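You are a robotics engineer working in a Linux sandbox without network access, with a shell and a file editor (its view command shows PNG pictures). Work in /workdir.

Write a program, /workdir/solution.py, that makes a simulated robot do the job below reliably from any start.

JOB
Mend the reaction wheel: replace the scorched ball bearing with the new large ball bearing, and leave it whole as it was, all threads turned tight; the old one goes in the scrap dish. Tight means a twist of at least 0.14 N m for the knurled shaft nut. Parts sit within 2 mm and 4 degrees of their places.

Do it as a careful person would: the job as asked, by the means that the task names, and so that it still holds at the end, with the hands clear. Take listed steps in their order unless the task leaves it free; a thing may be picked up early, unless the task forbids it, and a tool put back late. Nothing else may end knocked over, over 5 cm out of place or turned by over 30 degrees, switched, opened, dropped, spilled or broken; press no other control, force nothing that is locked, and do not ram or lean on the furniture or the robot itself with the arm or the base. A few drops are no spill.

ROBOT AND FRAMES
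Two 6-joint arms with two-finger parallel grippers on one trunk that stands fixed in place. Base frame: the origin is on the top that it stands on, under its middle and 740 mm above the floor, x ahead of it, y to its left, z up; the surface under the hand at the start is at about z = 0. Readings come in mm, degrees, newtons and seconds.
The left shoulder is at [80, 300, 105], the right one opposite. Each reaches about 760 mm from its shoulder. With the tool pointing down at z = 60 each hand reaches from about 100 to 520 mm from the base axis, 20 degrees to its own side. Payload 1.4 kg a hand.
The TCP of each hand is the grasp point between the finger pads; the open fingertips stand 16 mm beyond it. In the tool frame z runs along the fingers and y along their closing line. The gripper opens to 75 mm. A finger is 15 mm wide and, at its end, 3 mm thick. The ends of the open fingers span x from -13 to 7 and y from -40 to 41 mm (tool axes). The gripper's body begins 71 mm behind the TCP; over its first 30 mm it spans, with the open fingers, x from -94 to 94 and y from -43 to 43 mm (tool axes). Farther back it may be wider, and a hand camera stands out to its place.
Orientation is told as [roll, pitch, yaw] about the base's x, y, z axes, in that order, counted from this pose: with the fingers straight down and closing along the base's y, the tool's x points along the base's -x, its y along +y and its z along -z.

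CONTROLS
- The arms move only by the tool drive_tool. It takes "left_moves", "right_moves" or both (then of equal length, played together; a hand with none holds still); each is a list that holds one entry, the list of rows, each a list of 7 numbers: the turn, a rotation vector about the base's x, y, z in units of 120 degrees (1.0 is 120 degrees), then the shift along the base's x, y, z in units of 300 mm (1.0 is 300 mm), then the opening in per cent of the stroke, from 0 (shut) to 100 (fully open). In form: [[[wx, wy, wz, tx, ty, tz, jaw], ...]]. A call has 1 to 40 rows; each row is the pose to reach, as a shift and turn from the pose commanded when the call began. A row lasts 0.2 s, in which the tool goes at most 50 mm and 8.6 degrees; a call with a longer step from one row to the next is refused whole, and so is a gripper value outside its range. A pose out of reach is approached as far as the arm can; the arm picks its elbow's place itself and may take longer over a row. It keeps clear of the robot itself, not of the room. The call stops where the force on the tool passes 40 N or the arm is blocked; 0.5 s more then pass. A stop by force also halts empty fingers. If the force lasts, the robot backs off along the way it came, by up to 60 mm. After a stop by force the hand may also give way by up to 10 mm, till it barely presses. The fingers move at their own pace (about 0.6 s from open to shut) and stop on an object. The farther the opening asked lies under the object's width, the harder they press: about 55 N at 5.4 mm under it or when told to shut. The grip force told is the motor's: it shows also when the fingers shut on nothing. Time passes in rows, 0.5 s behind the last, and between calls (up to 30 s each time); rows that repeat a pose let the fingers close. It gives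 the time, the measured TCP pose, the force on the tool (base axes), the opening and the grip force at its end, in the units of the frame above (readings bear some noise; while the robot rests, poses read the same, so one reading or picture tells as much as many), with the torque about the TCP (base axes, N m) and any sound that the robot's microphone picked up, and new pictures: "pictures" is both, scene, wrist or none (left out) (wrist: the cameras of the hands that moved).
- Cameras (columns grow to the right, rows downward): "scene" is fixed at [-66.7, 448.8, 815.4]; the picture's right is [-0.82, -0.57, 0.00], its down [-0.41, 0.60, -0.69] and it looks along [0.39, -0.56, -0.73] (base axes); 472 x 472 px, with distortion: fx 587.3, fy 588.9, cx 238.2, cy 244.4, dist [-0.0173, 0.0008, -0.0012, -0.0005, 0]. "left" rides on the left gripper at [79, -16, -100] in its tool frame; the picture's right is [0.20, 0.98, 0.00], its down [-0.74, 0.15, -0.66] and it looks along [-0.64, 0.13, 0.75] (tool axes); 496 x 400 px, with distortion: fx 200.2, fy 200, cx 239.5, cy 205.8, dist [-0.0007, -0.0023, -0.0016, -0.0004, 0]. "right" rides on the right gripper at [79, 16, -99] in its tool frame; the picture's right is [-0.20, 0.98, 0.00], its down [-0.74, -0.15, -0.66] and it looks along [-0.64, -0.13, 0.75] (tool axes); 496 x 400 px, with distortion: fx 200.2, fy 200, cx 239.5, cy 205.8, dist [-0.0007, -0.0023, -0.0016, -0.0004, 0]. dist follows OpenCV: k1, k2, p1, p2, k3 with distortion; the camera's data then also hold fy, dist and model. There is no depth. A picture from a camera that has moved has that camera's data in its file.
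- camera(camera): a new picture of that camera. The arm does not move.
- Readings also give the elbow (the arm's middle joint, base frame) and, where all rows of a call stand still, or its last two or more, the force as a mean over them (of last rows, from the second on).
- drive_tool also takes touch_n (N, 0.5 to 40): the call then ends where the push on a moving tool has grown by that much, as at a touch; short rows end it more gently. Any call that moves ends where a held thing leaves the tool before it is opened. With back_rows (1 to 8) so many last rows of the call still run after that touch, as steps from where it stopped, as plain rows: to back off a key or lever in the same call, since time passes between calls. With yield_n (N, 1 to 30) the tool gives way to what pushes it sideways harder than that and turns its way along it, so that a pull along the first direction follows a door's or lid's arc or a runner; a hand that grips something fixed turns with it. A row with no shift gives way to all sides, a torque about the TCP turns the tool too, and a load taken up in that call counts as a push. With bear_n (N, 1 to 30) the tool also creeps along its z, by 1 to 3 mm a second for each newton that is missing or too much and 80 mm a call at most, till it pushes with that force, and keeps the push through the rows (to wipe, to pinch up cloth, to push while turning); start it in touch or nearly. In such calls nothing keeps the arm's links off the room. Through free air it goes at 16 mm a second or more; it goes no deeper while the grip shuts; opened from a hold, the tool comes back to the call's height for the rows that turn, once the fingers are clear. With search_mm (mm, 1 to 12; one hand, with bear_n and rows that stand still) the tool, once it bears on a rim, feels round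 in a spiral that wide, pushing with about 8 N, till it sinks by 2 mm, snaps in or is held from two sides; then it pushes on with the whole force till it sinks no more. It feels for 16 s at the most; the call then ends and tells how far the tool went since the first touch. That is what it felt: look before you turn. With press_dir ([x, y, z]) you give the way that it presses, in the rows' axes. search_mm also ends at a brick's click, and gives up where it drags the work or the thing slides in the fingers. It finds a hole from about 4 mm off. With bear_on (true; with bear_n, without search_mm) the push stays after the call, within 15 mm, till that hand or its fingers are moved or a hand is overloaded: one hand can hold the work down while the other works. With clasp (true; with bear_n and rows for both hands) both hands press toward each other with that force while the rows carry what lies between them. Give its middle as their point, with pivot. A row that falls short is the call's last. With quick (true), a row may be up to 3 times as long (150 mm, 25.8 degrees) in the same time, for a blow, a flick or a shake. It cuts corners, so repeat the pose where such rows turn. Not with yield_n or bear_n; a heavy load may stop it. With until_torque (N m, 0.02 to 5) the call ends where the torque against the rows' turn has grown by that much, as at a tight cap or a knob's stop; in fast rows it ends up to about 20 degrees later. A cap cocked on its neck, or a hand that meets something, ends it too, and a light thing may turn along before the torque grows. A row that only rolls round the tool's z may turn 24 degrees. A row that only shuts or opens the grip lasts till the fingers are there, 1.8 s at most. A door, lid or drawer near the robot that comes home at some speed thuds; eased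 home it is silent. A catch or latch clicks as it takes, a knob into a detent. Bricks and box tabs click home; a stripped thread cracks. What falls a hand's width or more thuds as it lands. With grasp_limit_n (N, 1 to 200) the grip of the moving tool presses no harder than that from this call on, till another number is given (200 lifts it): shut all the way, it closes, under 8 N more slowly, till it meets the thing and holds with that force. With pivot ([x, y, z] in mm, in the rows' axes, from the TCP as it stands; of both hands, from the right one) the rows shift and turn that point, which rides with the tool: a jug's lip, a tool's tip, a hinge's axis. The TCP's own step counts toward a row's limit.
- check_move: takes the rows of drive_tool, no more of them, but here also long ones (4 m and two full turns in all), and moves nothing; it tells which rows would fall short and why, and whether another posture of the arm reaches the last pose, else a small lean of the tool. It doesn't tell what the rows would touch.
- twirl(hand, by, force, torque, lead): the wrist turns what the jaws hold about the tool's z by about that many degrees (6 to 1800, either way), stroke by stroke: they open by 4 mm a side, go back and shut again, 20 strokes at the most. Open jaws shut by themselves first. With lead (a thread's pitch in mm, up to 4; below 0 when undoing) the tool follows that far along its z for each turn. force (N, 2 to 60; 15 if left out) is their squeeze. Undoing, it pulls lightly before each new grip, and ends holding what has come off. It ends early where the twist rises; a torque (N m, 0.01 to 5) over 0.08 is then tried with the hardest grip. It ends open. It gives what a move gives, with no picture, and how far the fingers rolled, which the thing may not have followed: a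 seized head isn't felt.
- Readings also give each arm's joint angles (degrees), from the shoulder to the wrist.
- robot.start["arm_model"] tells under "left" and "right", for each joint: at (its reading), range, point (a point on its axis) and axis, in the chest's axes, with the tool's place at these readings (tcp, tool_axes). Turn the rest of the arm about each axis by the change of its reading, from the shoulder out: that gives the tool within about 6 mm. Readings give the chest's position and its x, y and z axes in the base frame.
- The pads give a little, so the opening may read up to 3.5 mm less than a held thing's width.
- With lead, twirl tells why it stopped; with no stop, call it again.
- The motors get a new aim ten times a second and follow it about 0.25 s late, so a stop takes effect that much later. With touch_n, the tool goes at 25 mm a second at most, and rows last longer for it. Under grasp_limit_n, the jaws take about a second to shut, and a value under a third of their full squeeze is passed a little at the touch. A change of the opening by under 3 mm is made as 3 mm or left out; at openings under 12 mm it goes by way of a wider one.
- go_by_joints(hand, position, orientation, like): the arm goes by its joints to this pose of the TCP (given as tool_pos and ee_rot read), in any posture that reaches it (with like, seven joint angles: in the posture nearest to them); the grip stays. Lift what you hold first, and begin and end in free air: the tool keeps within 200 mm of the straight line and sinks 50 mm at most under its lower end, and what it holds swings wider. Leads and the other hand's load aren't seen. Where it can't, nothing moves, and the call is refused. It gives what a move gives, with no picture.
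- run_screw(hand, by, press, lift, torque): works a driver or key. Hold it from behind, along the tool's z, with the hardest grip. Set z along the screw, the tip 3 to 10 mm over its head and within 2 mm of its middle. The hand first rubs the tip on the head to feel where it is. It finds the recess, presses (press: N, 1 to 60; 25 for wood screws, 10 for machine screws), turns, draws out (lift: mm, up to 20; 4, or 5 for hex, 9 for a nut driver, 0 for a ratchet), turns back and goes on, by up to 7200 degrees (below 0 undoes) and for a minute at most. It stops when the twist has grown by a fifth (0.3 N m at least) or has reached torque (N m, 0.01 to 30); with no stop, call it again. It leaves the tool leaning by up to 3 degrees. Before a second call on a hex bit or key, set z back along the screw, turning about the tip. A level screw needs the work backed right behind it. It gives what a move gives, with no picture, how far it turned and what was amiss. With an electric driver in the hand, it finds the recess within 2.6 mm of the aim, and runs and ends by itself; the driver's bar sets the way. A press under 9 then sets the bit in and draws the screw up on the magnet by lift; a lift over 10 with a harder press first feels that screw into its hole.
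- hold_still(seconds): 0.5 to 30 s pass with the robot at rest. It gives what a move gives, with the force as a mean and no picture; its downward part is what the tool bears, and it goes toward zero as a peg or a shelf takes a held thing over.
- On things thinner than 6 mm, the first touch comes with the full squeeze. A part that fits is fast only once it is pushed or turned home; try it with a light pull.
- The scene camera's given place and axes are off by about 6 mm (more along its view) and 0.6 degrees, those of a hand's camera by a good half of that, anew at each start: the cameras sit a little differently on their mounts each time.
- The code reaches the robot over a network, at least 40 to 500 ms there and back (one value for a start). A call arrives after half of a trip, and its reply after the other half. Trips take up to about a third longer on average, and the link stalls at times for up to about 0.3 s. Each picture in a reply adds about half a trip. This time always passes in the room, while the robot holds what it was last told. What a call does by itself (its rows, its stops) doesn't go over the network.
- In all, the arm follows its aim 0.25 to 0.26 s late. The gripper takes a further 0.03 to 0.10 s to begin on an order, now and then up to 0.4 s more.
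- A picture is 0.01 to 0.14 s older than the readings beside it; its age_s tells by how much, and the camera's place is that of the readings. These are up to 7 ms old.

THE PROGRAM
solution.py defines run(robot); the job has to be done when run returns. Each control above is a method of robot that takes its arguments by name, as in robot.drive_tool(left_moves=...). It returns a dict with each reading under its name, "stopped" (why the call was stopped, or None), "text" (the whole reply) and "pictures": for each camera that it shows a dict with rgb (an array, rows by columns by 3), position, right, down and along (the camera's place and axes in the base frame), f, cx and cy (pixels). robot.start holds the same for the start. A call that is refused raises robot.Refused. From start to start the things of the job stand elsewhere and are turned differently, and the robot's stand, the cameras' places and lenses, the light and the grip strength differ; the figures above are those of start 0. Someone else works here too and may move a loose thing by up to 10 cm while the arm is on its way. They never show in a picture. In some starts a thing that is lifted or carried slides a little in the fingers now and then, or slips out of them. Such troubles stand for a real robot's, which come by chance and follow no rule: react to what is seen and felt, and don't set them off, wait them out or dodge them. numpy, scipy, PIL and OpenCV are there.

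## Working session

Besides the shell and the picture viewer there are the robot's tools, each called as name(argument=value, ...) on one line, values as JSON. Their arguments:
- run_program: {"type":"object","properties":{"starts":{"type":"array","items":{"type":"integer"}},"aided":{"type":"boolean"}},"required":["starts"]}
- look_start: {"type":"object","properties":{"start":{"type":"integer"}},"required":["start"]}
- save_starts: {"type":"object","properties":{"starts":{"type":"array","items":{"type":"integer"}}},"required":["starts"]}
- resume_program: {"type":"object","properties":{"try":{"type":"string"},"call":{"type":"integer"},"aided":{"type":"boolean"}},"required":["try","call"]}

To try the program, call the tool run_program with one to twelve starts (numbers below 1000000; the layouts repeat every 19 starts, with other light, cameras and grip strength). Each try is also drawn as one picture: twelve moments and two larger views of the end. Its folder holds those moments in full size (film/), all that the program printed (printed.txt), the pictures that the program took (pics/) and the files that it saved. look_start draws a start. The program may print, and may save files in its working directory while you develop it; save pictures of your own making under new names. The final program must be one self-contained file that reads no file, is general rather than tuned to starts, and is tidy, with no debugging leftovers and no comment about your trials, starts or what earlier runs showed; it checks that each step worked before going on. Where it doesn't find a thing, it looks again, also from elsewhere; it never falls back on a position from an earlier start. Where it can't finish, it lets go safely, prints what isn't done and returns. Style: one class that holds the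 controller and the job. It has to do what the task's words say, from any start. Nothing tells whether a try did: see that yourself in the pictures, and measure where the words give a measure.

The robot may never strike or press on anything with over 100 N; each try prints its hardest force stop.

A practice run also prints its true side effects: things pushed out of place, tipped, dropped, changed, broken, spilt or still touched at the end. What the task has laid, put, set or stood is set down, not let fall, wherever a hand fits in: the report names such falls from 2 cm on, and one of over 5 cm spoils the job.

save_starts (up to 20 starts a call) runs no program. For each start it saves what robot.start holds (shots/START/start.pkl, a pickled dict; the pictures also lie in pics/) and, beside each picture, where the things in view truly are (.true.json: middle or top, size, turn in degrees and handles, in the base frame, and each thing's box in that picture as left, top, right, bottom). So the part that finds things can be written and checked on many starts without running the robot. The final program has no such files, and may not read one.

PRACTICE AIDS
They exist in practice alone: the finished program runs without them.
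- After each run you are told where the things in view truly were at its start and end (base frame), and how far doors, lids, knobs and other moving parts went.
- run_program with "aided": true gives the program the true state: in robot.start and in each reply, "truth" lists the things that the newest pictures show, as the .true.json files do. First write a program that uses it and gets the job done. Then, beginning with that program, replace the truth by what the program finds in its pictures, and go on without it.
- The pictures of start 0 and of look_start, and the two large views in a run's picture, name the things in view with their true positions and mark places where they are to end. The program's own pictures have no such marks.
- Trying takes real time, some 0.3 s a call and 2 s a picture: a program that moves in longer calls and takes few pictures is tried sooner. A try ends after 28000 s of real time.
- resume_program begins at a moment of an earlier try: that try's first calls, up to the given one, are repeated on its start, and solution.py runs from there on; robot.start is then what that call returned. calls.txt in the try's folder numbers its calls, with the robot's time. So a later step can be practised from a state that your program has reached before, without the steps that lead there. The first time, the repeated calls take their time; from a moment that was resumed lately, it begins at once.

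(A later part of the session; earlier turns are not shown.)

```bash
cd /workdir; sed -n 940,1400p solution.py
```

```text
        return pose(PAD_MIDDLE - axes[:, 2] * (PARTS[name].toe + toe), axes)

    @staticmethod
    def lean_in(grip):
        """The outward lean of the hand that stands a gripped part upright."""
        return np.degrees(np.arctan2(-grip[0, 2], -grip[2, 2]))

    def stance(self):
        """A grip whose foot is under the held part when that is as upright as it can be put."""
        part, grip = PARTS[self.held.name], self.held.pose
        lean = np.clip(self.lean_in(grip), *PUT_LEANS)
        axes = turn([0, lean - self.lean_in(grip), 0]) @ grip[:3, :3]
        middle = carry(grip, UP * part.top / 2)
        points = np.vstack([carry(grip, solid(part.profile)), *self.hand_pieces(self.width)[1:]])
        return pose(middle + axes[:, 2] * ((points - middle) @ axes[:, 2]).min(), axes)

    def hand_for(self, foot, grip, yaw=0.0):
        """The hand's pose that stands a gripped part upright at foot."""
        axes = turn(UP * (self.bearing_of(foot) + yaw)) @ DOWN
        axes = tilt_to(axes @ grip[:3, 2], UP) @ axes
        return pose(foot - axes @ grip[:3, 3], axes)

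    def eased(self, goal, pivot, leeway=0):
        """A pose of the hand, tipped about a point and shifted outward as far as the arm needs."""
        outward, sideways, _ = turn(UP * self.bearing_of(pivot)).T
        for shift, tip in sorted(product(range(0, leeway + 1, 20), range(0, 66, 2)), key=sum):
            tipped = pose(outward * shift) @ about(pivot, turn(-sideways * tip)) @ goal
            if self.joints_for(tipped) is not None:
                return tipped
        raise LookupError('a place is out of reach')

    def reach(self, foot, grip, yaw=0.0):
        return self.eased(self.hand_for(foot, grip, yaw), foot)

    def raised(self, goal, height):
        goal = pose(UP * height) @ goal
        pivot = carry(goal, self.held.pose[:3, 3] if self.held else [0, 0, 0])
        return self.eased(goal, pivot, 80)

    def yaw_of(self, grip):
        """How far the hand is rolled from facing away from the arm's column."""
        heading = turn(-UP * self.bearing_of(carry(self.tool, grip[:3, 3]))) @ self.tool[:3, 1]
        return np.degrees(np.arctan2(-heading[0], heading[1]))

    def obstacles(self, skip=None):
        """Upright cylinders (x, y, radius, top) round all that the hand has to keep off."""
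        mast = self.now['chest position'][:2]
        cylinders = [(*mast, 48, 85), (*mast, 28, 900), (*self.column, 62, 900),
                     (self.column[0], -self.column[1], 62, 900), *self.wall]
        cylinders += [(*self.jig[:2, 3], radius, height) for height, radius in TRAY]
        cylinders += [(*carry(self.jig, [*corner * 0.6, 0])[:2], 46, 12) for corner in PLATE]
        cylinders += [(*snag[:2], 50, 95) for snag in self.snags]
        stands = {**self.places, **{name: self.on_shaft(name) for name in self.stack}}
        stands.pop(skip, None)
        for name, frame in stands.items():
            if name == 'dish':
                cylinders += [(*carry(frame, [x, y, 0])[:2], 25, DISH.top)
                              for x in (-35, 0, 35) for y in (-20, 20)]
                continue
            for height, radius in PARTS[name].profile:
                rim = carry(frame, circle(height, radius, 8))
                cylinders.append((*rim.mean(axis=0)[:2], radius, rim[:, 2].max()))
        return np.array(cylinders)

    def hand_points(self, width):
        """Points all over the hand and its load, in tool axes."""
        pieces = self.hand_pieces(width) + [box(CAMERA_BODY)]
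        pieces += [(box(CARRIAGE) + [0, width / 2, 0]) * [1, side, 1] for side in (1, -1)]
        points = [(piece[:, None] + share * (piece - piece[:, None])).reshape(-1, 3)
                  for piece in pieces for share in (0.25, 0.5)]
        if self.held:
            points.append(carry(self.held.pose, solid(PARTS[self.held.name].profile[:2])[::4]))
        return np.unique(np.vstack(points).round(1), axis=0)

    @staticmethod
    def clearances(goal, points, obstacles):
        """How far points in tool axes stay from each of the obstacles."""
        points = carry(goal, points)
        aside = np.linalg.norm(points[:, None, :2] - obstacles[:, :2], axis=2) - obstacles[:, 2]
        return np.maximum(aside, points[:, 2:] - obstacles[:, 3]).min(axis=0)

    def crossing(self, goal):
        """Poses over the hand and over a goal with a clear way between; a load is kept low."""
        points, obstacles = self.hand_points(max(self.jaw, self.width)), self.obstacles()
        obstacles, options = obstacles[obstacles[:, 3] < 500], []
        for level in (46 if self.held else 96) + np.arange(0, 73, 12):
            lifts = [level - carry(end, points)[:, 2].min() for end in (self.tool, goal)]
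            ups = [self.raised(self.tool, lifts[0])] if lifts[0] > 3 else []
            downs = [self.raised(goal, lifts[1]), goal] if lifts[1] > 0 else [goal]
            ends = (self.solve(ups[0], self.q)[0] if ups else self.q,
                    self.joints_for(downs[0], SLACK))
            room = min(self.clearances(self.true_chain(self.between(*ends, share))[0], points,
                                       obstacles).min() for share in np.linspace(0.08, 0.92, 12))
            if room > 9:
                return ups, downs
            options.append((room - level / 12, ups, downs))
        return max(options, key=lambda option: option[0])[1:]

    def route(self, goal):
        """Poses up, across and down to a goal; round the mast where that bars the straight way."""
        move = gap(goal, self.tool)
        if np.linalg.norm(move[:2]) < 12 and np.linalg.norm(move[3:]) < 15:
            return [goal]
        ups, downs = self.crossing(goal)
        ends = (ups[0] if ups else self.tool, downs[0])
        for shifts in product((None, [130, 0, 0], [0, -70 * self.inward, 0]), repeat=2):
            vias = [self.raised(pose(shift) @ end, max(150 - end[2, 3], 0))
                    for shift, end in zip(shifts, ends) if shift]
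            if self.can_pass(ups + vias + downs):
                return ups + vias + downs
        return ups + downs

    def travel(self, foot, grip, yaw=0.0):
        self.go(*self.route(self.reach(foot, grip, yaw)), pictures='wrist')

    def rise(self, height):
        """Go straight up, leaning outward where the arm needs that."""
        self.go(self.raised(self.tool, height), speed=100, free=False, pictures='wrist')

    def align(self, goal_in, side, height=None, tries=4):
        """Look and correct until the hand is at the pose that goal_in reads from the view."""
        for attempt in range(tries + 1):
            goal = goal_in(self.look())
            miss = gap(goal, self.tool)
            worst = max(np.linalg.norm(miss[:2]) / side, abs(miss[2]) / (height or 1.2 * side),
                        np.linalg.norm(miss[3:5]) / max(side, 1.2))
            if worst < 1 + 0.2 * attempt or attempt == tries:
                return
            self.go(goal, pictures='wrist')

    def grasp(self, name, frame, squeeze=200):
        """Shut the fingers on a part that stands at frame."""
        self.set_jaw(0, grasp_limit_n=squeeze)
        if not -4 < self.width - PARTS[name].width < 1.5:
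            raise RuntimeError('the %s could not be gripped' % name)
        self.held = SimpleNamespace(name=name, pose=np.linalg.inv(self.tool) @ frame)

    def release(self, spare=12):
        name, self.held = self.held.name, None
        self.set_jaw(PARTS[name].width + spare)

    def load_foot(self):
        return carry(self.tool, self.held.pose[:3, 3])

    def gauge(self, view, spread=(1.5, 1.5, 1.5)):
        """Measure how the held part sits, also if it has slid or swung between the pads."""
        name, frame = self.held.name, view.tool @ self.held.pose
        steps = np.arange(-10, 10.1)
        shifts = box([steps, [0], steps + 3]) @ view.tool[:3, :3].T
        swings = [about(PAD_MIDDLE, turn([0, swing, 0])) for swing in range(-24, 25, 6)]
        slid = max((self.scan_part(view, name, view.tool @ swing @ self.held.pose, shifts)
                    for swing in swings), key=lambda pair: pair[1])[0]
        found = self.fit_part(view, name, frame, spread, 4)
        other = self.fit_part(view, name, slid, (2, 2, 4))
        if other.count > 1.3 * found.count + 3:
            found = other
        if found.good:
            self.held.pose = np.linalg.inv(view.tool) @ found.pose

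    # ---------------------------------------------------------------- finding things

    def stand(self, direction, distance, height, lean):
        """A pose to look from; the direction counts toward the robot's middle."""
        place = self.around(direction * self.inward, distance, height)
        return self.reach(place, pose([0, 0, 0], leaning(lean)))

    def overlook(self, stand):
        self.go(stand, jaw=None if self.held else 75, pictures='wrist')
        return self.snap()

    def sweep(self, hand):
        """Views of the table from one hand's camera, which also tell its true place on the hand."""
        self.learn_arm(OTHER[hand])
        self.go(self.stand(*REST))
        self.learn_arm(hand)
        views = [self.overlook(self.stand(direction, *HIGH_STAND))
                 for direction in (-28, 0, 30, 55, 80)]
        fits = [self.fit_fingers(view) for view in views]
        most = max(count for _, count in fits)
        if most < 30:
            raise RuntimeError('the camera does not show the fingers')
        self.mount[:3, 3] -= np.median([shift for shift, count in fits if count > 0.8 * most], 0)
        return views

    def find_wheel(self, hand):
        """Look for the wheel with one hand's camera; give the views if they show it."""
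        views = self.sweep(hand)
        tries = [self.find_jig(view) for view in views]
        for direction in (68, 42, 15):
            if any(place is not None for _, place in tries):
                break
            views.append(self.overlook(self.stand(direction, *SEARCH_STANDS[1])))
            tries.append(self.find_jig(views[-1]))
        best = int(np.argmax([count for count, _ in tries]))
        if tries[best][1] is None:
            return []
        self.error[18:] = tries[best][1]
        for view in [views[best]] + views[:best] + views[best + 1:]:
            self.register(view, WIDE_REACHES)
        return [self.orient(view) for view in views]

    def survey(self):
        """Find the wheel and choose the hand for it; then the dish, the bearing and bare table."""
        views = self.find_wheel('left')
        if not views or self.jig[1, 3] < -40:
            views = self.find_wheel('right')
        if not views:
            raise RuntimeError('the wheel was not found')
        self.main_column = self.column
        self.grid, self.room = self.clear_table(views)
        for name in ('dish', 'new bearing'):
            self.note(views, name)
        self.map_wall()
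        for name in ('dish', 'new bearing'):
            self.locate(name)
        self.map_wall()

    def map_wall(self):
        """Take the far edge of the bare table as the foot of the leaflet, which leans back."""
        taken = (self.room == 0) & (self.grid[:, 0] > self.jig[0, 3] + 95)
        for name, frame in {'wheel': self.jig, **self.places}.items():
            size = {'wheel': 125, 'dish': 100}.get(name, 50)
            taken &= np.linalg.norm(self.grid - frame[:3, 3], axis=1) > size
        rows = np.arange(-600, 601, 30)
        feet = [self.grid[taken & (self.grid[:, 1] == y), 0].min(initial=700) for y in rows]
        self.wall = [(x + depth + 18, y, 18, 30 + 2.5 * depth)
                     for x, y in zip(ndimage.median_filter(feet, 7), rows) if x < 700
                     for depth in (0, 30, 60, 90)]

    def note(self, views, name):
        """Take a thing's place from the fit that is best and that most other fits agree with."""
        if name == 'dish':
            seen = [found for found in map(self.see_dish, views) if found]
        else:
            seen = [found for view in views for found in self.sightings(view, name)]

        def support(found):
            return found.count + sum(other.count for other in seen if np.linalg.norm(
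                other.pose[:2, 3] - found.pose[:2, 3]) < 20)

        if seen:
            self.places[name] = max(seen, key=support).pose
        return bool(seen)

    def forget(self, name):
        if name in self.places:
            self.lost_at[name] = self.places.pop(name)[:3, 3]

    def visit(self, goal):
        """The view from a pose, or None if the arm can't get there."""
        try:
            if not self.is_free(goal):
                return None
            self.go(*self.route(goal), pictures='wrist')
        except LookupError:
            return None
        return self.look()

    def views_round(self, point):
        """Views of a point from three sides, with the fingertips as close over it as is safe."""
        obstacles, points, views = self.obstacles(), self.hand_points(75), []
        self.jaw, outward = 75, turn(UP * self.bearing_of(point))[:, 0]
        for shift, yaw in product((0, 45, -45, -90), (-60, 0, 60, 30, -30, 90, -90)):
            tips = (point + outward * shift + UP * height for height in (35, 55, 75, 95))
            goals = (self.hand_for(tip, pose(UP * 16, leaning(lean)), yaw)
                     for tip in tips for lean in (25, 12, 38, 0, -15))
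            for goal in goals:
                view = self.clearances(goal, points, obstacles).min() > 15 and self.visit(goal)
                if view:
                    views.append(view)
                    break
            if len(views) == 3:
                break
        return views

    def inspect(self, name, point):
        """Find out whether and how a part lies near a point."""
        part = PARTS[name]
        for _ in range(3):
            frame = self.agreed_pose(self.views_round(point + UP * part.top), name)
            self.places.pop(name, None)
            if frame is None:
                return False
            if name != 'nut' and frame[2, 2] < 0:
                frame = turned_over(name, frame)
            self.places[name], before, point = frame, point, self.footing(name, frame)
            if np.linalg.norm((point - before)[:2]) < 50:
                break
        return True

    def strays(self, view):
        """The places of small, unknown things that lie alone on the table under a view."""
        known = np.vstack([self.obstacles(), [*self.column, 105, 0]])  # with the arm's foot
        for middle, size in map(cv2.minEnclosingCircle, self.blobs(view, is_dim, 10)):
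            if (10 < size < 30 and np.linalg.norm(view.eye[:2] - middle) < 220
                    and np.all(np.linalg.norm(known[:, :2] - middle, axis=1) > known[:, 2] + 10)
                    and not self.on_leaflet(middle)):
                yield np.r_[middle, 0]

    def search(self, name):
        """Look for a thing from above: first round where it was last, then all over the table."""
        self.forget(name)
        last, tried = self.lost_at.get(name, self.jig[:3, 3]) * [1, 1, 0], []
        if name != 'dish' and self.inspect(name, last):
            return
        plans = [(direction, *row) for row in SEARCH_STANDS for direction in range(-80, 91, 17)
                 if -row[0] * np.sin(np.radians(direction)) < SIDE_ROOM[0]]
        plans.sort(key=lambda plan: np.linalg.norm(
            (carry(self.stand(*plan), [-15, 0, 100]) - last)[:2]))
        obstacles, points = self.obstacles(), self.hand_points(self.jaw)
        for stand in (self.stand(*plan) for plan in plans):
            view = self.clearances(stand, points, obstacles).min() > 15 and self.visit(stand)
            if not view:
                continue
            if name == 'dish':
                if self.note([view], name):
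                    return
                continue
            likely = [self.footing(name, found.pose) for found in self.guesses(view, name)[:3]]
            for point in likely + list(self.strays(view)):
                is_new = all(np.linalg.norm((point - other)[:2]) > 25 for other in tried)
                if is_new and abs(point[1]) < abs(self.column[1]) + SIDE_ROOM[1]:
                    tried.append(point)
                    if self.inspect(name, point):
                        return
        raise LookupError('the %s was not found' % name)

    def locate(self, name):
        if name not in self.places:
            self.search(name)
        return self.places[name]

    # ---------------------------------------------------------------- on the table

    @staticmethod
    def footing(name, frame):
        """Where an upright part would stand to be gripped at the same point as one at this pose."""
        core = UP * (PARTS[name].toe + 4.5)
        return carry(frame, core) - core

    @staticmethod
    def askew(frame):
        return abs(frame[2, 2]) < np.cos(np.radians(9))

    def yaws_along(self, frame, point, offset=0):
        """The two yaws at which the pads are parallel to a tilted part's axis, plus an offset."""
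        along = np.degrees(np.arctan2(frame[1, 2], frame[0, 2])) - self.bearing_of(point)
        return (along + offset + np.array([0, 180])) % 360 - 180

    def hold_for(self, name, frame):
        """The yaw and the grip that take a part so that it can be stood upright, with most room."""
        foot, options = self.footing(name, frame), []
        obstacles, points = self.obstacles(name), self.hand_points(PARTS[name].width + 20)
        yaws = self.yaws_along(frame, foot) if self.askew(frame) else np.arange(-105, 106, 15)
        keep_turn = 1.5 if name == 'cover' else 0.1  # the cover goes back on as it was
        for lean in PICK_LEANS:
            grip = self.grip_of(name, lean)
            for yaw in yaws:
                goals = [self.hand_for(foot + UP * height, grip, yaw) for height in (0, 30)]
                needed = self.lean_in(np.linalg.inv(goals[0]) @ frame)
                room = self.clearances(goals[0], points, obstacles)
                cost = (abs(needed) + abs(needed - np.clip(needed, *PUT_LEANS))
                        + keep_turn * abs(yaw)
                        + (np.maximum(15 - room, 0) + 4 * np.maximum(3 - room, 0)).sum())
                options.append((cost, goals, yaw, grip))
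        for _, goals, yaw, grip in sorted(options, key=lambda option: option[0]):
            if self.joints_for(goals[1]) is not None and self.is_free(goals[0]):
                return yaw, grip
        raise LookupError('the %s is out of reach' % name)

    def is_wedged(self, name, frame, goal):
        """Whether a part stands on edge beside something that leaves a finger no room."""
        obstacles = self.obstacles(name)
        return (abs(frame[2, 2]) < 0.35
                and self.clearances(frame, [UP * PARTS[name].top / 2], obstacles).min() > 0
                and self.clearances(goal, self.hand_points(self.jaw), obstacles).min() < -7)

    def draw_out(self, name, frame):
        """Take a part that stands on edge by its faces, and stand it where there is more room."""
        part = PARTS[name]
        middle, self.jaw = carry(frame, UP * part.top / 2), part.top + 20
        obstacles, points = self.obstacles(name), self.hand_points(self.jaw)

        def room(goal):
            return self.clearances(goal, points, obstacles).min()

        goals = [self.hand_for(middle + UP * 3, pose(PAD_MIDDLE, leaning(lean)), yaw)
                 for lean in PICK_LEANS for yaw in self.yaws_along(frame, middle, 90)]
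        goal = next((goal for goal in sorted(goals, key=room, reverse=True)
                     if room(goal) > -7 and self.is_free(goal)), None)
        if goal is None:
            raise LookupError('the %s is out of reach' % name)
        away = max(circle(0, 50, 12), key=lambda shift: room(pose(shift) @ goal))
        self.go(*self.route(self.raised(goal, 35)))
        self.go(goal, speed=70, pictures='wrist')
        self.align(lambda view: goal, 2, tries=2)
        self.forget(name)
        self.set_jaw(0, grasp_limit_n=20)
        if abs(self.width - part.top) < 4:
            self.lost_at[name] = middle + away
            self.go(pose(away + UP * 4) @ goal, pose(away + UP * (part.radius - middle[2])) @ goal,
                    speed=40, free=False)
        self.set_jaw(part.top + 20)
        self.rise(35)

    def hover(self, name):
        """Bring the open fingers over a loose part; give the yaw and the grip that take it."""
        part = PARTS[name]
        for _ in range(4):
            frame = self.locate(name)
            yaw, grip = self.hold_for(name, frame)
            foot, self.jaw = self.footing(name, frame), part.width + 20
            if self.is_wedged(name, frame, self.hand_for(foot, grip, yaw)):
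                self.draw_out(name, frame)
                continue
            self.travel(foot + UP * (part.top - part.toe + 24), grip, yaw)
            view = self.look()
            if self.askew(frame):
                return yaw, grip
            if not self.note([view], name):
                self.forget(name)
            elif np.linalg.norm(gap(self.places[name], frame)[:3]) < 12:
                return yaw, grip
        raise RuntimeError('the %s was not found from near by' % name)

    def pick_up(self, name):
        yaw, grip = self.hover(name)

        def goal_in(view):
            found = self.fit_part(view, name, self.places[name], (2, 1.5, 0.3), 4)
            if found.good:
                self.places[name] = found.pose
            elif angle(self.places[name][:3, 2], UP) < 9:
                raise RuntimeError('the %s is no longer under the hand' % name)
            return self.hand_for(self.footing(name, self.places[name]), grip, yaw)

        foot = self.footing(name, self.places[name])
        above = PARTS[name].top - PARTS[name].toe + 10
        self.go(*[self.hand_for(foot + UP * height, grip, yaw) for height in (above, 0.5)],
                speed=70, pictures='wrist')
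        self.align(goal_in, 1.3, 1.1)
        frame = self.places[name]
        self.forget(name)
        self.grasp(name, frame)
        self.rise(18)
        self.gauge(self.look())

    def fetch(self, name):
        """Take a loose part; till it sits straight in the fingers, stand it up and take it anew."""
        for _ in range(6):
            self.pick_up(name)
            if -7 < self.lean_in(self.held.pose) < (9 if name == 'nut' else 39):
                return
            self.set_down()
        raise RuntimeError('the %s could not be stood upright' % name)

    def parking_spot(self, name):
        """A bare place near the wheel where the hand can stand a part and take it up again."""
        radius, wheel = PARTS[name].radius, self.jig[:3, 3]
        spare = self.room - radius - 22
        for other, frame in self.places.items():
```

```bash
cd /workdir; sed -n 1400,1830p solution.py
```

```text
        for other, frame in self.places.items():
            size = 70 if other == 'dish' else PARTS[other].radius
            apart = 70 if 'cover' in (name, other) else 55
            spare = np.minimum(spare, np.linalg.norm(self.grid - frame[:3, 3], axis=1)
                               - radius - size - apart)
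        for snag in self.snags:
            spare = np.minimum(spare, np.linalg.norm((self.grid - snag)[:, :2], axis=1) - 130)
        beyond = self.grid - wheel
        # Weighed are: tight room, the mast, the leaflet, the dish's side and the arms' reach.
        excesses = [(12, -spare), (3, 200 - np.linalg.norm(self.grid, axis=1)),
                    (1.5, beyond[:, 0] - 20), (radius / 80, 60 + beyond[:, 1] * self.inward)]
        excesses += [(1.5, np.abs(np.linalg.norm(self.grid[:, :2] - column, axis=1) - 330) - 75)
                     for column in (self.column, self.main_column)]
        cost = np.linalg.norm(beyond, axis=1) + sum(weight * np.maximum(excess, 0)
                                                    for weight, excess in excesses)
        obstacles, points = self.obstacles(), self.hand_points(PARTS[name].width + 14)
        stance = self.stance()
        tilt = angle(self.held.pose[:3, 2], stance[:3, 2])
        # A part that won't land upright needs room for one of these leans and yaws afterwards.
        regrips = [(-35, -75), (-35, 75)] if tilt > 108 else [(-15, 0)] * int(tilt > 25)

        def has_room(spot, grip, yaw):
            goal = self.hand_for(spot, grip, yaw)
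            return self.clearances(goal, points, obstacles).min() > 8 and self.is_free(goal)

        for needs, spot in product((regrips, []), self.grid[np.argsort(cost)[:3000:3]]):
            if has_room(spot, stance, 0) and (not needs or any(
                    has_room(spot, self.grip_of(name, lean), yaw) for lean, yaw in needs)):
                return spot
        raise RuntimeError('there is no room to put the %s down' % name)

    def set_down(self):
        """Stand the held part on a bare place: lower it till the table bears it, and let go."""
        name = self.held.name
        part, spot = PARTS[name], self.parking_spot(name)
        self.travel(spot + UP * 16, self.stance())
        self.gauge(self.look())
        stance = self.stance()
        for depth in (0, 4, 8):
            self.go(self.reach(spot - UP * depth, stance), speed=30, free=False,
                    push=-part.weight - 1)
            foot = carry(self.tool, stance[:3, 3])
            if foot[2] > -depth - 1:
                break
        self.places[name] = pose(foot * [1, 1, 0])
        if angle(self.held.pose[:3, 2], stance[:3, 2]) > 25:
            self.forget(name)
        self.release()
        self.rise(part.top - part.toe + 16)

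    def scrap(self, name):
        """Lay a part in the dish, and see it lying there."""
        if not self.held and name not in self.stack and self.lies_in_dish(name):
            return
        self.take(name)
        for _ in range(4):
            foot = self.locate('dish')[:3, 3] * [1, 1, 0]
            self.travel(foot + UP * 52, self.held.pose)
            view = self.look()
            self.gauge(view)
            if not self.note([view], 'dish'):
                self.search('dish')
            elif np.linalg.norm(self.places['dish'][:2, 3] - foot[:2]) < 25:
                break
        else:
            raise RuntimeError('the dish was not found from near by')
        foot, grip = carry(self.places['dish'], UP * DISH.floor), self.held.pose
        points = np.vstack([carry(grip, solid(PARTS[name].profile)),
                            *self.hand_pieces(self.width)[1:]])
        lift = foot[2] - carry(self.reach(foot, grip), points)[:, 2].min()
        self.go(*[self.reach(foot + UP * (lift + height), grip) for height in (28, 2)], speed=60)
        if self.load_foot()[2] > foot[2] + lift + 5:
            self.go(self.reach(foot + UP * lift, grip), speed=30, free=False)
        self.places[name] = pose([*self.load_foot()[:2], foot[2]])
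        self.release(8)
        if not self.lies_in_dish(name):
            raise RuntimeError('the %s is not seen in the dish' % name)

    def lies_in_dish(self, name):
        """Look whether a part has the dish's colour all round it."""
        place = self.locate(name)[:3, 3] * [1, 1, 0]
        if self.on_jig(place, 20) or np.linalg.norm(place - self.locate('dish')[:3, 3]) > 150:
            return False
        self.travel(place + UP * 56, self.grip_of(name))
        return self.in_dish(self.look(), name)

    def in_dish(self, view, name):
        hulls = [cv2.convexHull(points) for points in self.blobs(view, DISH.colour, DISH.floor)]
        circles = map(cv2.minEnclosingCircle, self.blobs(view, PARTS[name].colour, DISH.floor))
        return any(11 < size < 40 and cv2.pointPolygonTest(hull, middle, True) > size / 2 + 4
                   for middle, size in circles for hull in hulls)

    # ---------------------------------------------------------------- on the shaft

    def over_seat(self, name, height=0.0):
        return self.on_shaft(name, height)[:3, 3]

    def load_height(self):
        return self.load_foot()[2] - PARTS[self.held.name].seat

    @staticmethod
    def clear_height(name):
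        """How far over its seat a part has to be to pass over the rest of the wheel."""
        return SHAFT_TIP + (12 if name == 'cover' else 8) - PARTS[name].seat

    def shaft_grip(self, name):
        """The grip with the least lean in which the arm can lift a part clear of the wheel."""
        foot = self.over_seat(name, self.clear_height(name) + 10)
        for lean in range(0, 30, 2):
            if self.joints_for(self.hand_for(foot, self.grip_of(name, lean))) is not None:
                return self.grip_of(name, lean)
        raise RuntimeError('the wheel is out of reach')

    def above_shaft(self, name, grip):
        """Bring the open fingers over a part in the wheel, and look."""
        part = PARTS[name]
        self.jaw = part.width + 16
        height = max(SHAFT_TIP - part.seat, part.top + self.stack.get(name, 0)) - part.toe + 10
        self.travel(self.over_seat(name, height), grip)
        views = []

        def goal_in(view):
            views.append(view)
            return self.reach(self.over_seat(name, height), grip)

        self.align(goal_in, 3.5)
        return views[-1]

    def grip_on_shaft(self, name):
        grip = self.shaft_grip(name)
        self.above_shaft(name, grip)

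        def goal_in(view=None):
            return self.hand_for(self.on_shaft(name)[:3, 3], grip)

        self.go(goal_in(), speed=60, pictures='wrist')
        self.align(goal_in, 1.1)
        self.grasp(name, self.on_shaft(name))

    def slide(self, way):
        """Work the held part up (1) off its fit or down (-1) to its seat, harder while it stays."""
        name, height = self.held.name, self.load_height()
        part, force, step = PARTS[name], 0.0, 14.0
        while way < 0 or height < part.snug:
            target = max(height + way * step, -1)
            goal = self.hand_for(self.over_seat(name, target), self.held.pose)
            unhindered = self.go(goal, push=way * force - part.weight * (way < 0 < force),
                                 speed=45, free=False, may_stop=force > 20)
            before, height = height, self.load_height()
            if height < part.snug:
                self.stack[name] = max(height, 0)
            if way * (height - before) > 4.5:
                step = 12
            elif force > 30 or not unhindered:
                break
            elif force and name not in self.stack:
                raise RuntimeError('the %s does not go on the shaft' % name)
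            else:
                force, step = force + 6.7, 4
        else:
            return True
        self.go(self.hand_for(self.over_seat(name, height), self.held.pose), free=False)
        return False

    def pull_off(self, name):
        self.grip_on_shaft(name)
        if not self.slide(1):
            raise RuntimeError('the %s does not come off' % name)
        del self.stack[name]
        if name == 'flywheel':
            self.stack.pop('small bearing', None)
        self.go(self.reach(self.over_seat(name, self.clear_height(name)), self.held.pose), speed=70,
                free=False)

    def take(self, name):
        """Get a part into the hand from wherever it is."""
        if self.held:
            return
        if name not in self.stack:
            self.fetch(name)
        elif name == 'nut':
            self.unscrew_nut()
        else:
            self.pull_off(name)

    def park(self, name):
        """Get a part out of the wheel and onto the table."""
        if (self.held or name in self.stack
                or self.on_jig(self.locate(name)[:3, 3], PARTS[name].radius)):
            self.take(name)
            self.set_down()

    def check_shaft(self, view, name):
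        """Note whether a view shows a part on the shaft, and tell whether it is home."""
        height = self.shaft_height(view, name)
        self.stack.pop(name, None)
        if height is not None:
            self.stack[name] = max(height, 0)
        return height is not None and height < HOME

    def press_on(self, name):
        """Put a part on the shaft and push it home, until it is seen there."""
        part = PARTS[name]
        if name in self.stack:
            self.grip_on_shaft(name)
        else:
            self.take(name)
            self.travel(self.over_seat(name, self.clear_height(name)), self.held.pose)
            for gate in part.gates:
                def goal_in(view):
                    self.gauge(view, (0.8, 0.8, 0.8))
                    return self.reach(self.over_seat(name, gate), self.held.pose)

                if gate != part.gates[0]:
                    self.go(self.reach(self.over_seat(name, gate), self.held.pose), speed=50,
                            pictures='wrist')
                self.align(goal_in, 0.9 if gate == part.gates[-1] else 1.6, 2.5)
        self.slide(-1)
        self.release()
        if not self.check_shaft(self.above_shaft(name, self.shaft_grip(name)), name):
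            raise RuntimeError('the %s is not home' % name)
        self.stack[name] = 0.0

    def see_to(self, name):
        """Fit a part that should have come back with another one, unless it is seen at home."""
        if self.held or not self.check_shaft(self.above_shaft(name, self.shaft_grip(name)), name):
            self.press_on(name)

    # ---------------------------------------------------------------- the nut

    def grip_nut(self, yaw, squeeze):
        """Open the fingers, roll them to yaw round the nut, measure its height and shut them."""
        grip, self.held = self.grip_of('nut'), None

        def goal_in(view=None):
            height = view and self.nut_height(view, self.stack['nut'])
            if height is not None:
                self.stack['nut'] = height
            return self.hand_for(self.on_shaft('nut')[:3, 3] + UP * 0.5, grip, yaw)

        self.go(goal_in(), jaw=44, spin=110, quick=True, pictures='wrist')
        self.align(goal_in, 1.3, 1.2, 3)
        self.grasp('nut', self.on_shaft('nut'), squeeze)

    def roll_nut(self, height, yaw, spin=110, **options):
        goal = self.hand_for(self.over_seat('nut', height), self.held.pose, yaw)
        return self.go(goal, spin=spin, quick=True, free=False, **options)

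    def unscrew_nut(self):
        """Undo the nut stroke by stroke, until a light pull takes it off."""
        self.above_shaft('nut', self.grip_of('nut'))
        for _ in range(18):
            self.grip_nut(-STROKE, 200)
            self.stack['nut'] += PITCH * STROKE / 180
            height = self.stack['nut']
            self.roll_nut(height, STROKE)
            if height > PARTS['nut'].snug - 0.7:
                before = self.load_height()
                self.roll_nut(height + 2, STROKE, push=6)
                if self.load_height() > before + 3.2:
                    del self.stack['nut']
                    self.roll_nut(22, STROKE)
                    self.roll_nut(22, 0)
                    return
                self.roll_nut(height, STROKE)
        raise RuntimeError('the nut does not come off')

    def start_nut(self):
        """Set the held nut on the shaft's tip, trying until its hole slips over it."""
        nut = PARTS['nut']

        def centre(view, height):
            hole = self.nut_hole(view, pose(np.r_[self.load_foot()[:2], height]))
            if hole is not None:
                foot = hole - nut.top * (view.tool @ self.held.pose)[:3, 2]
                self.held.pose[:3, 3] = carry(np.linalg.inv(view.tool), foot)

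        def goal_in(view):
            centre(view, self.load_foot()[2])
            return self.hand_for(self.over_seat('nut', nut.gates[0]), self.held.pose)

        self.travel(self.over_seat('nut', 18), self.held.pose)
        for _ in range(7):
            self.align(goal_in, 0.7, 1.8)
            self.roll_nut(nut.snug - 1, 0, speed=20, push=-2.5, pictures='wrist')
            view = self.look()
            height = self.nut_height(view, nut.snug)
            if (height is not None and height < nut.snug + 1.6
                    and self.load_foot()[2] < SHAFT_TIP):
                centre(view, nut.seat + height)
                self.stack['nut'] = height
                return
            centre(view, SHAFT_TIP + 0.2)
            self.roll_nut(nut.gates[0] + 1, 0, pictures='wrist')
        raise RuntimeError('the nut does not go on the shaft')

    def meets_seat(self, swing):
        """Turn the nut on slowly by at most that angle; tell whether its seat stopped the hand."""
        yaw = max(self.yaw_of(self.held.pose) - swing, -STROKE)
        return not self.roll_nut(self.stack['nut'], yaw, min(swing / 2, 30), until_torque=TIGHT,
                                 may_stop=True)

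    def screw_on(self, name):
        """Run the nut down until its seat has stopped the hand twice, and see it there."""
        if name not in self.stack:
            self.take(name)
            self.start_nut()
        else:
            self.above_shaft(name, self.grip_of(name))
        lead = PITCH * STROKE / 180
        for count in range(20):
            if not self.held:
                self.grip_nut(STROKE, NUT_SQUEEZE)
            height = max(self.stack[name], 0)
            if count >= 5 and height > PARTS[name].snug - 1:
                self.release(16)
                self.park(name)
                self.forget(name)
                raise RuntimeError('the nut does not take the thread')
            self.stack[name] = max(height - lead, 0)
            if height > lead + 0.6:
                self.roll_nut(height - lead, -STROKE,
                              push=-2.5 * (height > PARTS[name].snug - 1.2))
            elif self.meets_seat(360 * height / PITCH + 110) and self.meets_seat(20):
                self.release(16)
                height = self.nut_height(self.look(), 0)
                if height is not None and height < 0.6:
                    self.rise(30)
                    return
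            self.held = None
        raise RuntimeError('the nut does not get tight')

    # ---------------------------------------------------------------- the job

    def recover(self, name):
        """After a setback: empty the hand, and find out whether the part is in the wheel."""
        if self.held and name not in self.stack:
            if self.blocked and not self.on_jig(self.load_foot(), 0):
                self.snags.append(self.load_foot())
            self.rise(max(self.clear_height(name) - self.load_height(), 0))
            self.set_down()
            return
        self.held = None
        self.set_jaw(min(max(self.width, PARTS[name].width) + 14, 75))
        self.rise(max(140 - self.tool[2, 3], 0))
        if name not in self.places:
            self.travel(self.over_seat('cover', 50), self.shaft_grip('cover'))
            self.check_shaft(self.look(), name)

    def ask_other_hand(self, name):
        """Have the other arm bring a loose part nearer that this one cannot find or get at."""
        self.forget(name)
        self.go(*self.route(self.stand(*REST)))
        helper = copy(self)
        try:
            views = helper.find_errors(helper.sweep(OTHER[self.hand]), self.error[18:])
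            helper.room = np.maximum(self.room, helper.clear_table(views)[1])
            helper.map_wall()
            helper.pick_up(name)
            helper.set_down()
        except SETBACKS as error:
            print('The other hand could not help, as %s.' % error)
        helper.withdraw()
        helper.go(*helper.route(helper.stand(*REST)))
        self.forget(name)
        self.read_joints()

    def persist(self, action, name):
        setback = None
        for _ in range(ATTEMPTS):
            try:
                if setback:
                    print('Trying again, as %s.' % setback)
                    self.recover(name)
                if isinstance(setback, LookupError) and name not in self.stack:
                    self.ask_other_hand(name)
                return action(name)
            except SETBACKS as error:
                setback = error
        raise setback

    def withdraw(self):
        """Put down or let go of what is held, and lift the hand clear."""
        for _ in range(3):
            try:
                if self.held and self.held.name not in self.stack:
                    self.rise(max(self.clear_height(self.held.name) - self.load_height(), 0))
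                    self.set_down()
                self.held = None
                self.set_jaw(75)
                return self.rise(max(165 - self.tool[2, 3], 0))
            except SETBACKS as error:
                print('The hand is not clear, as %s.' % error)

    def steps(self):
        plan = [('take the cover off', self.park, 'cover'),
                ('take the nut off', self.park, 'nut'),
                ('take the flywheel off', self.park, 'flywheel'),
                ('scrap the old bearing', self.scrap, 'old bearing'),
                ('fit the new bearing', self.press_on, 'new bearing'),
                ('fit the flywheel', self.press_on, 'flywheel'),
                ('fit the small bearing', self.see_to, 'small bearing'),
                ('tighten the nut', self.screw_on, 'nut'),
                ('fit the cover', self.press_on, 'cover'),
                ('see that the old bearing is still in the dish', self.scrap, 'old bearing')]
        return [('find the things', self.survey)] + [
            (text, partial(self.persist, action, name)) for text, action, name in plan]

    def work(self):
        steps = self.steps()
        try:
            while steps:
                steps[0][1]()
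                del steps[0]
            print('The wheel is mended.')
        except SETBACKS as error:
            print('Stopped, as %s. Not done: %s.' % (error, ', '.join(text for text, _ in steps)))
        self.withdraw()


def run(robot):
    WheelMender(robot).work()
```

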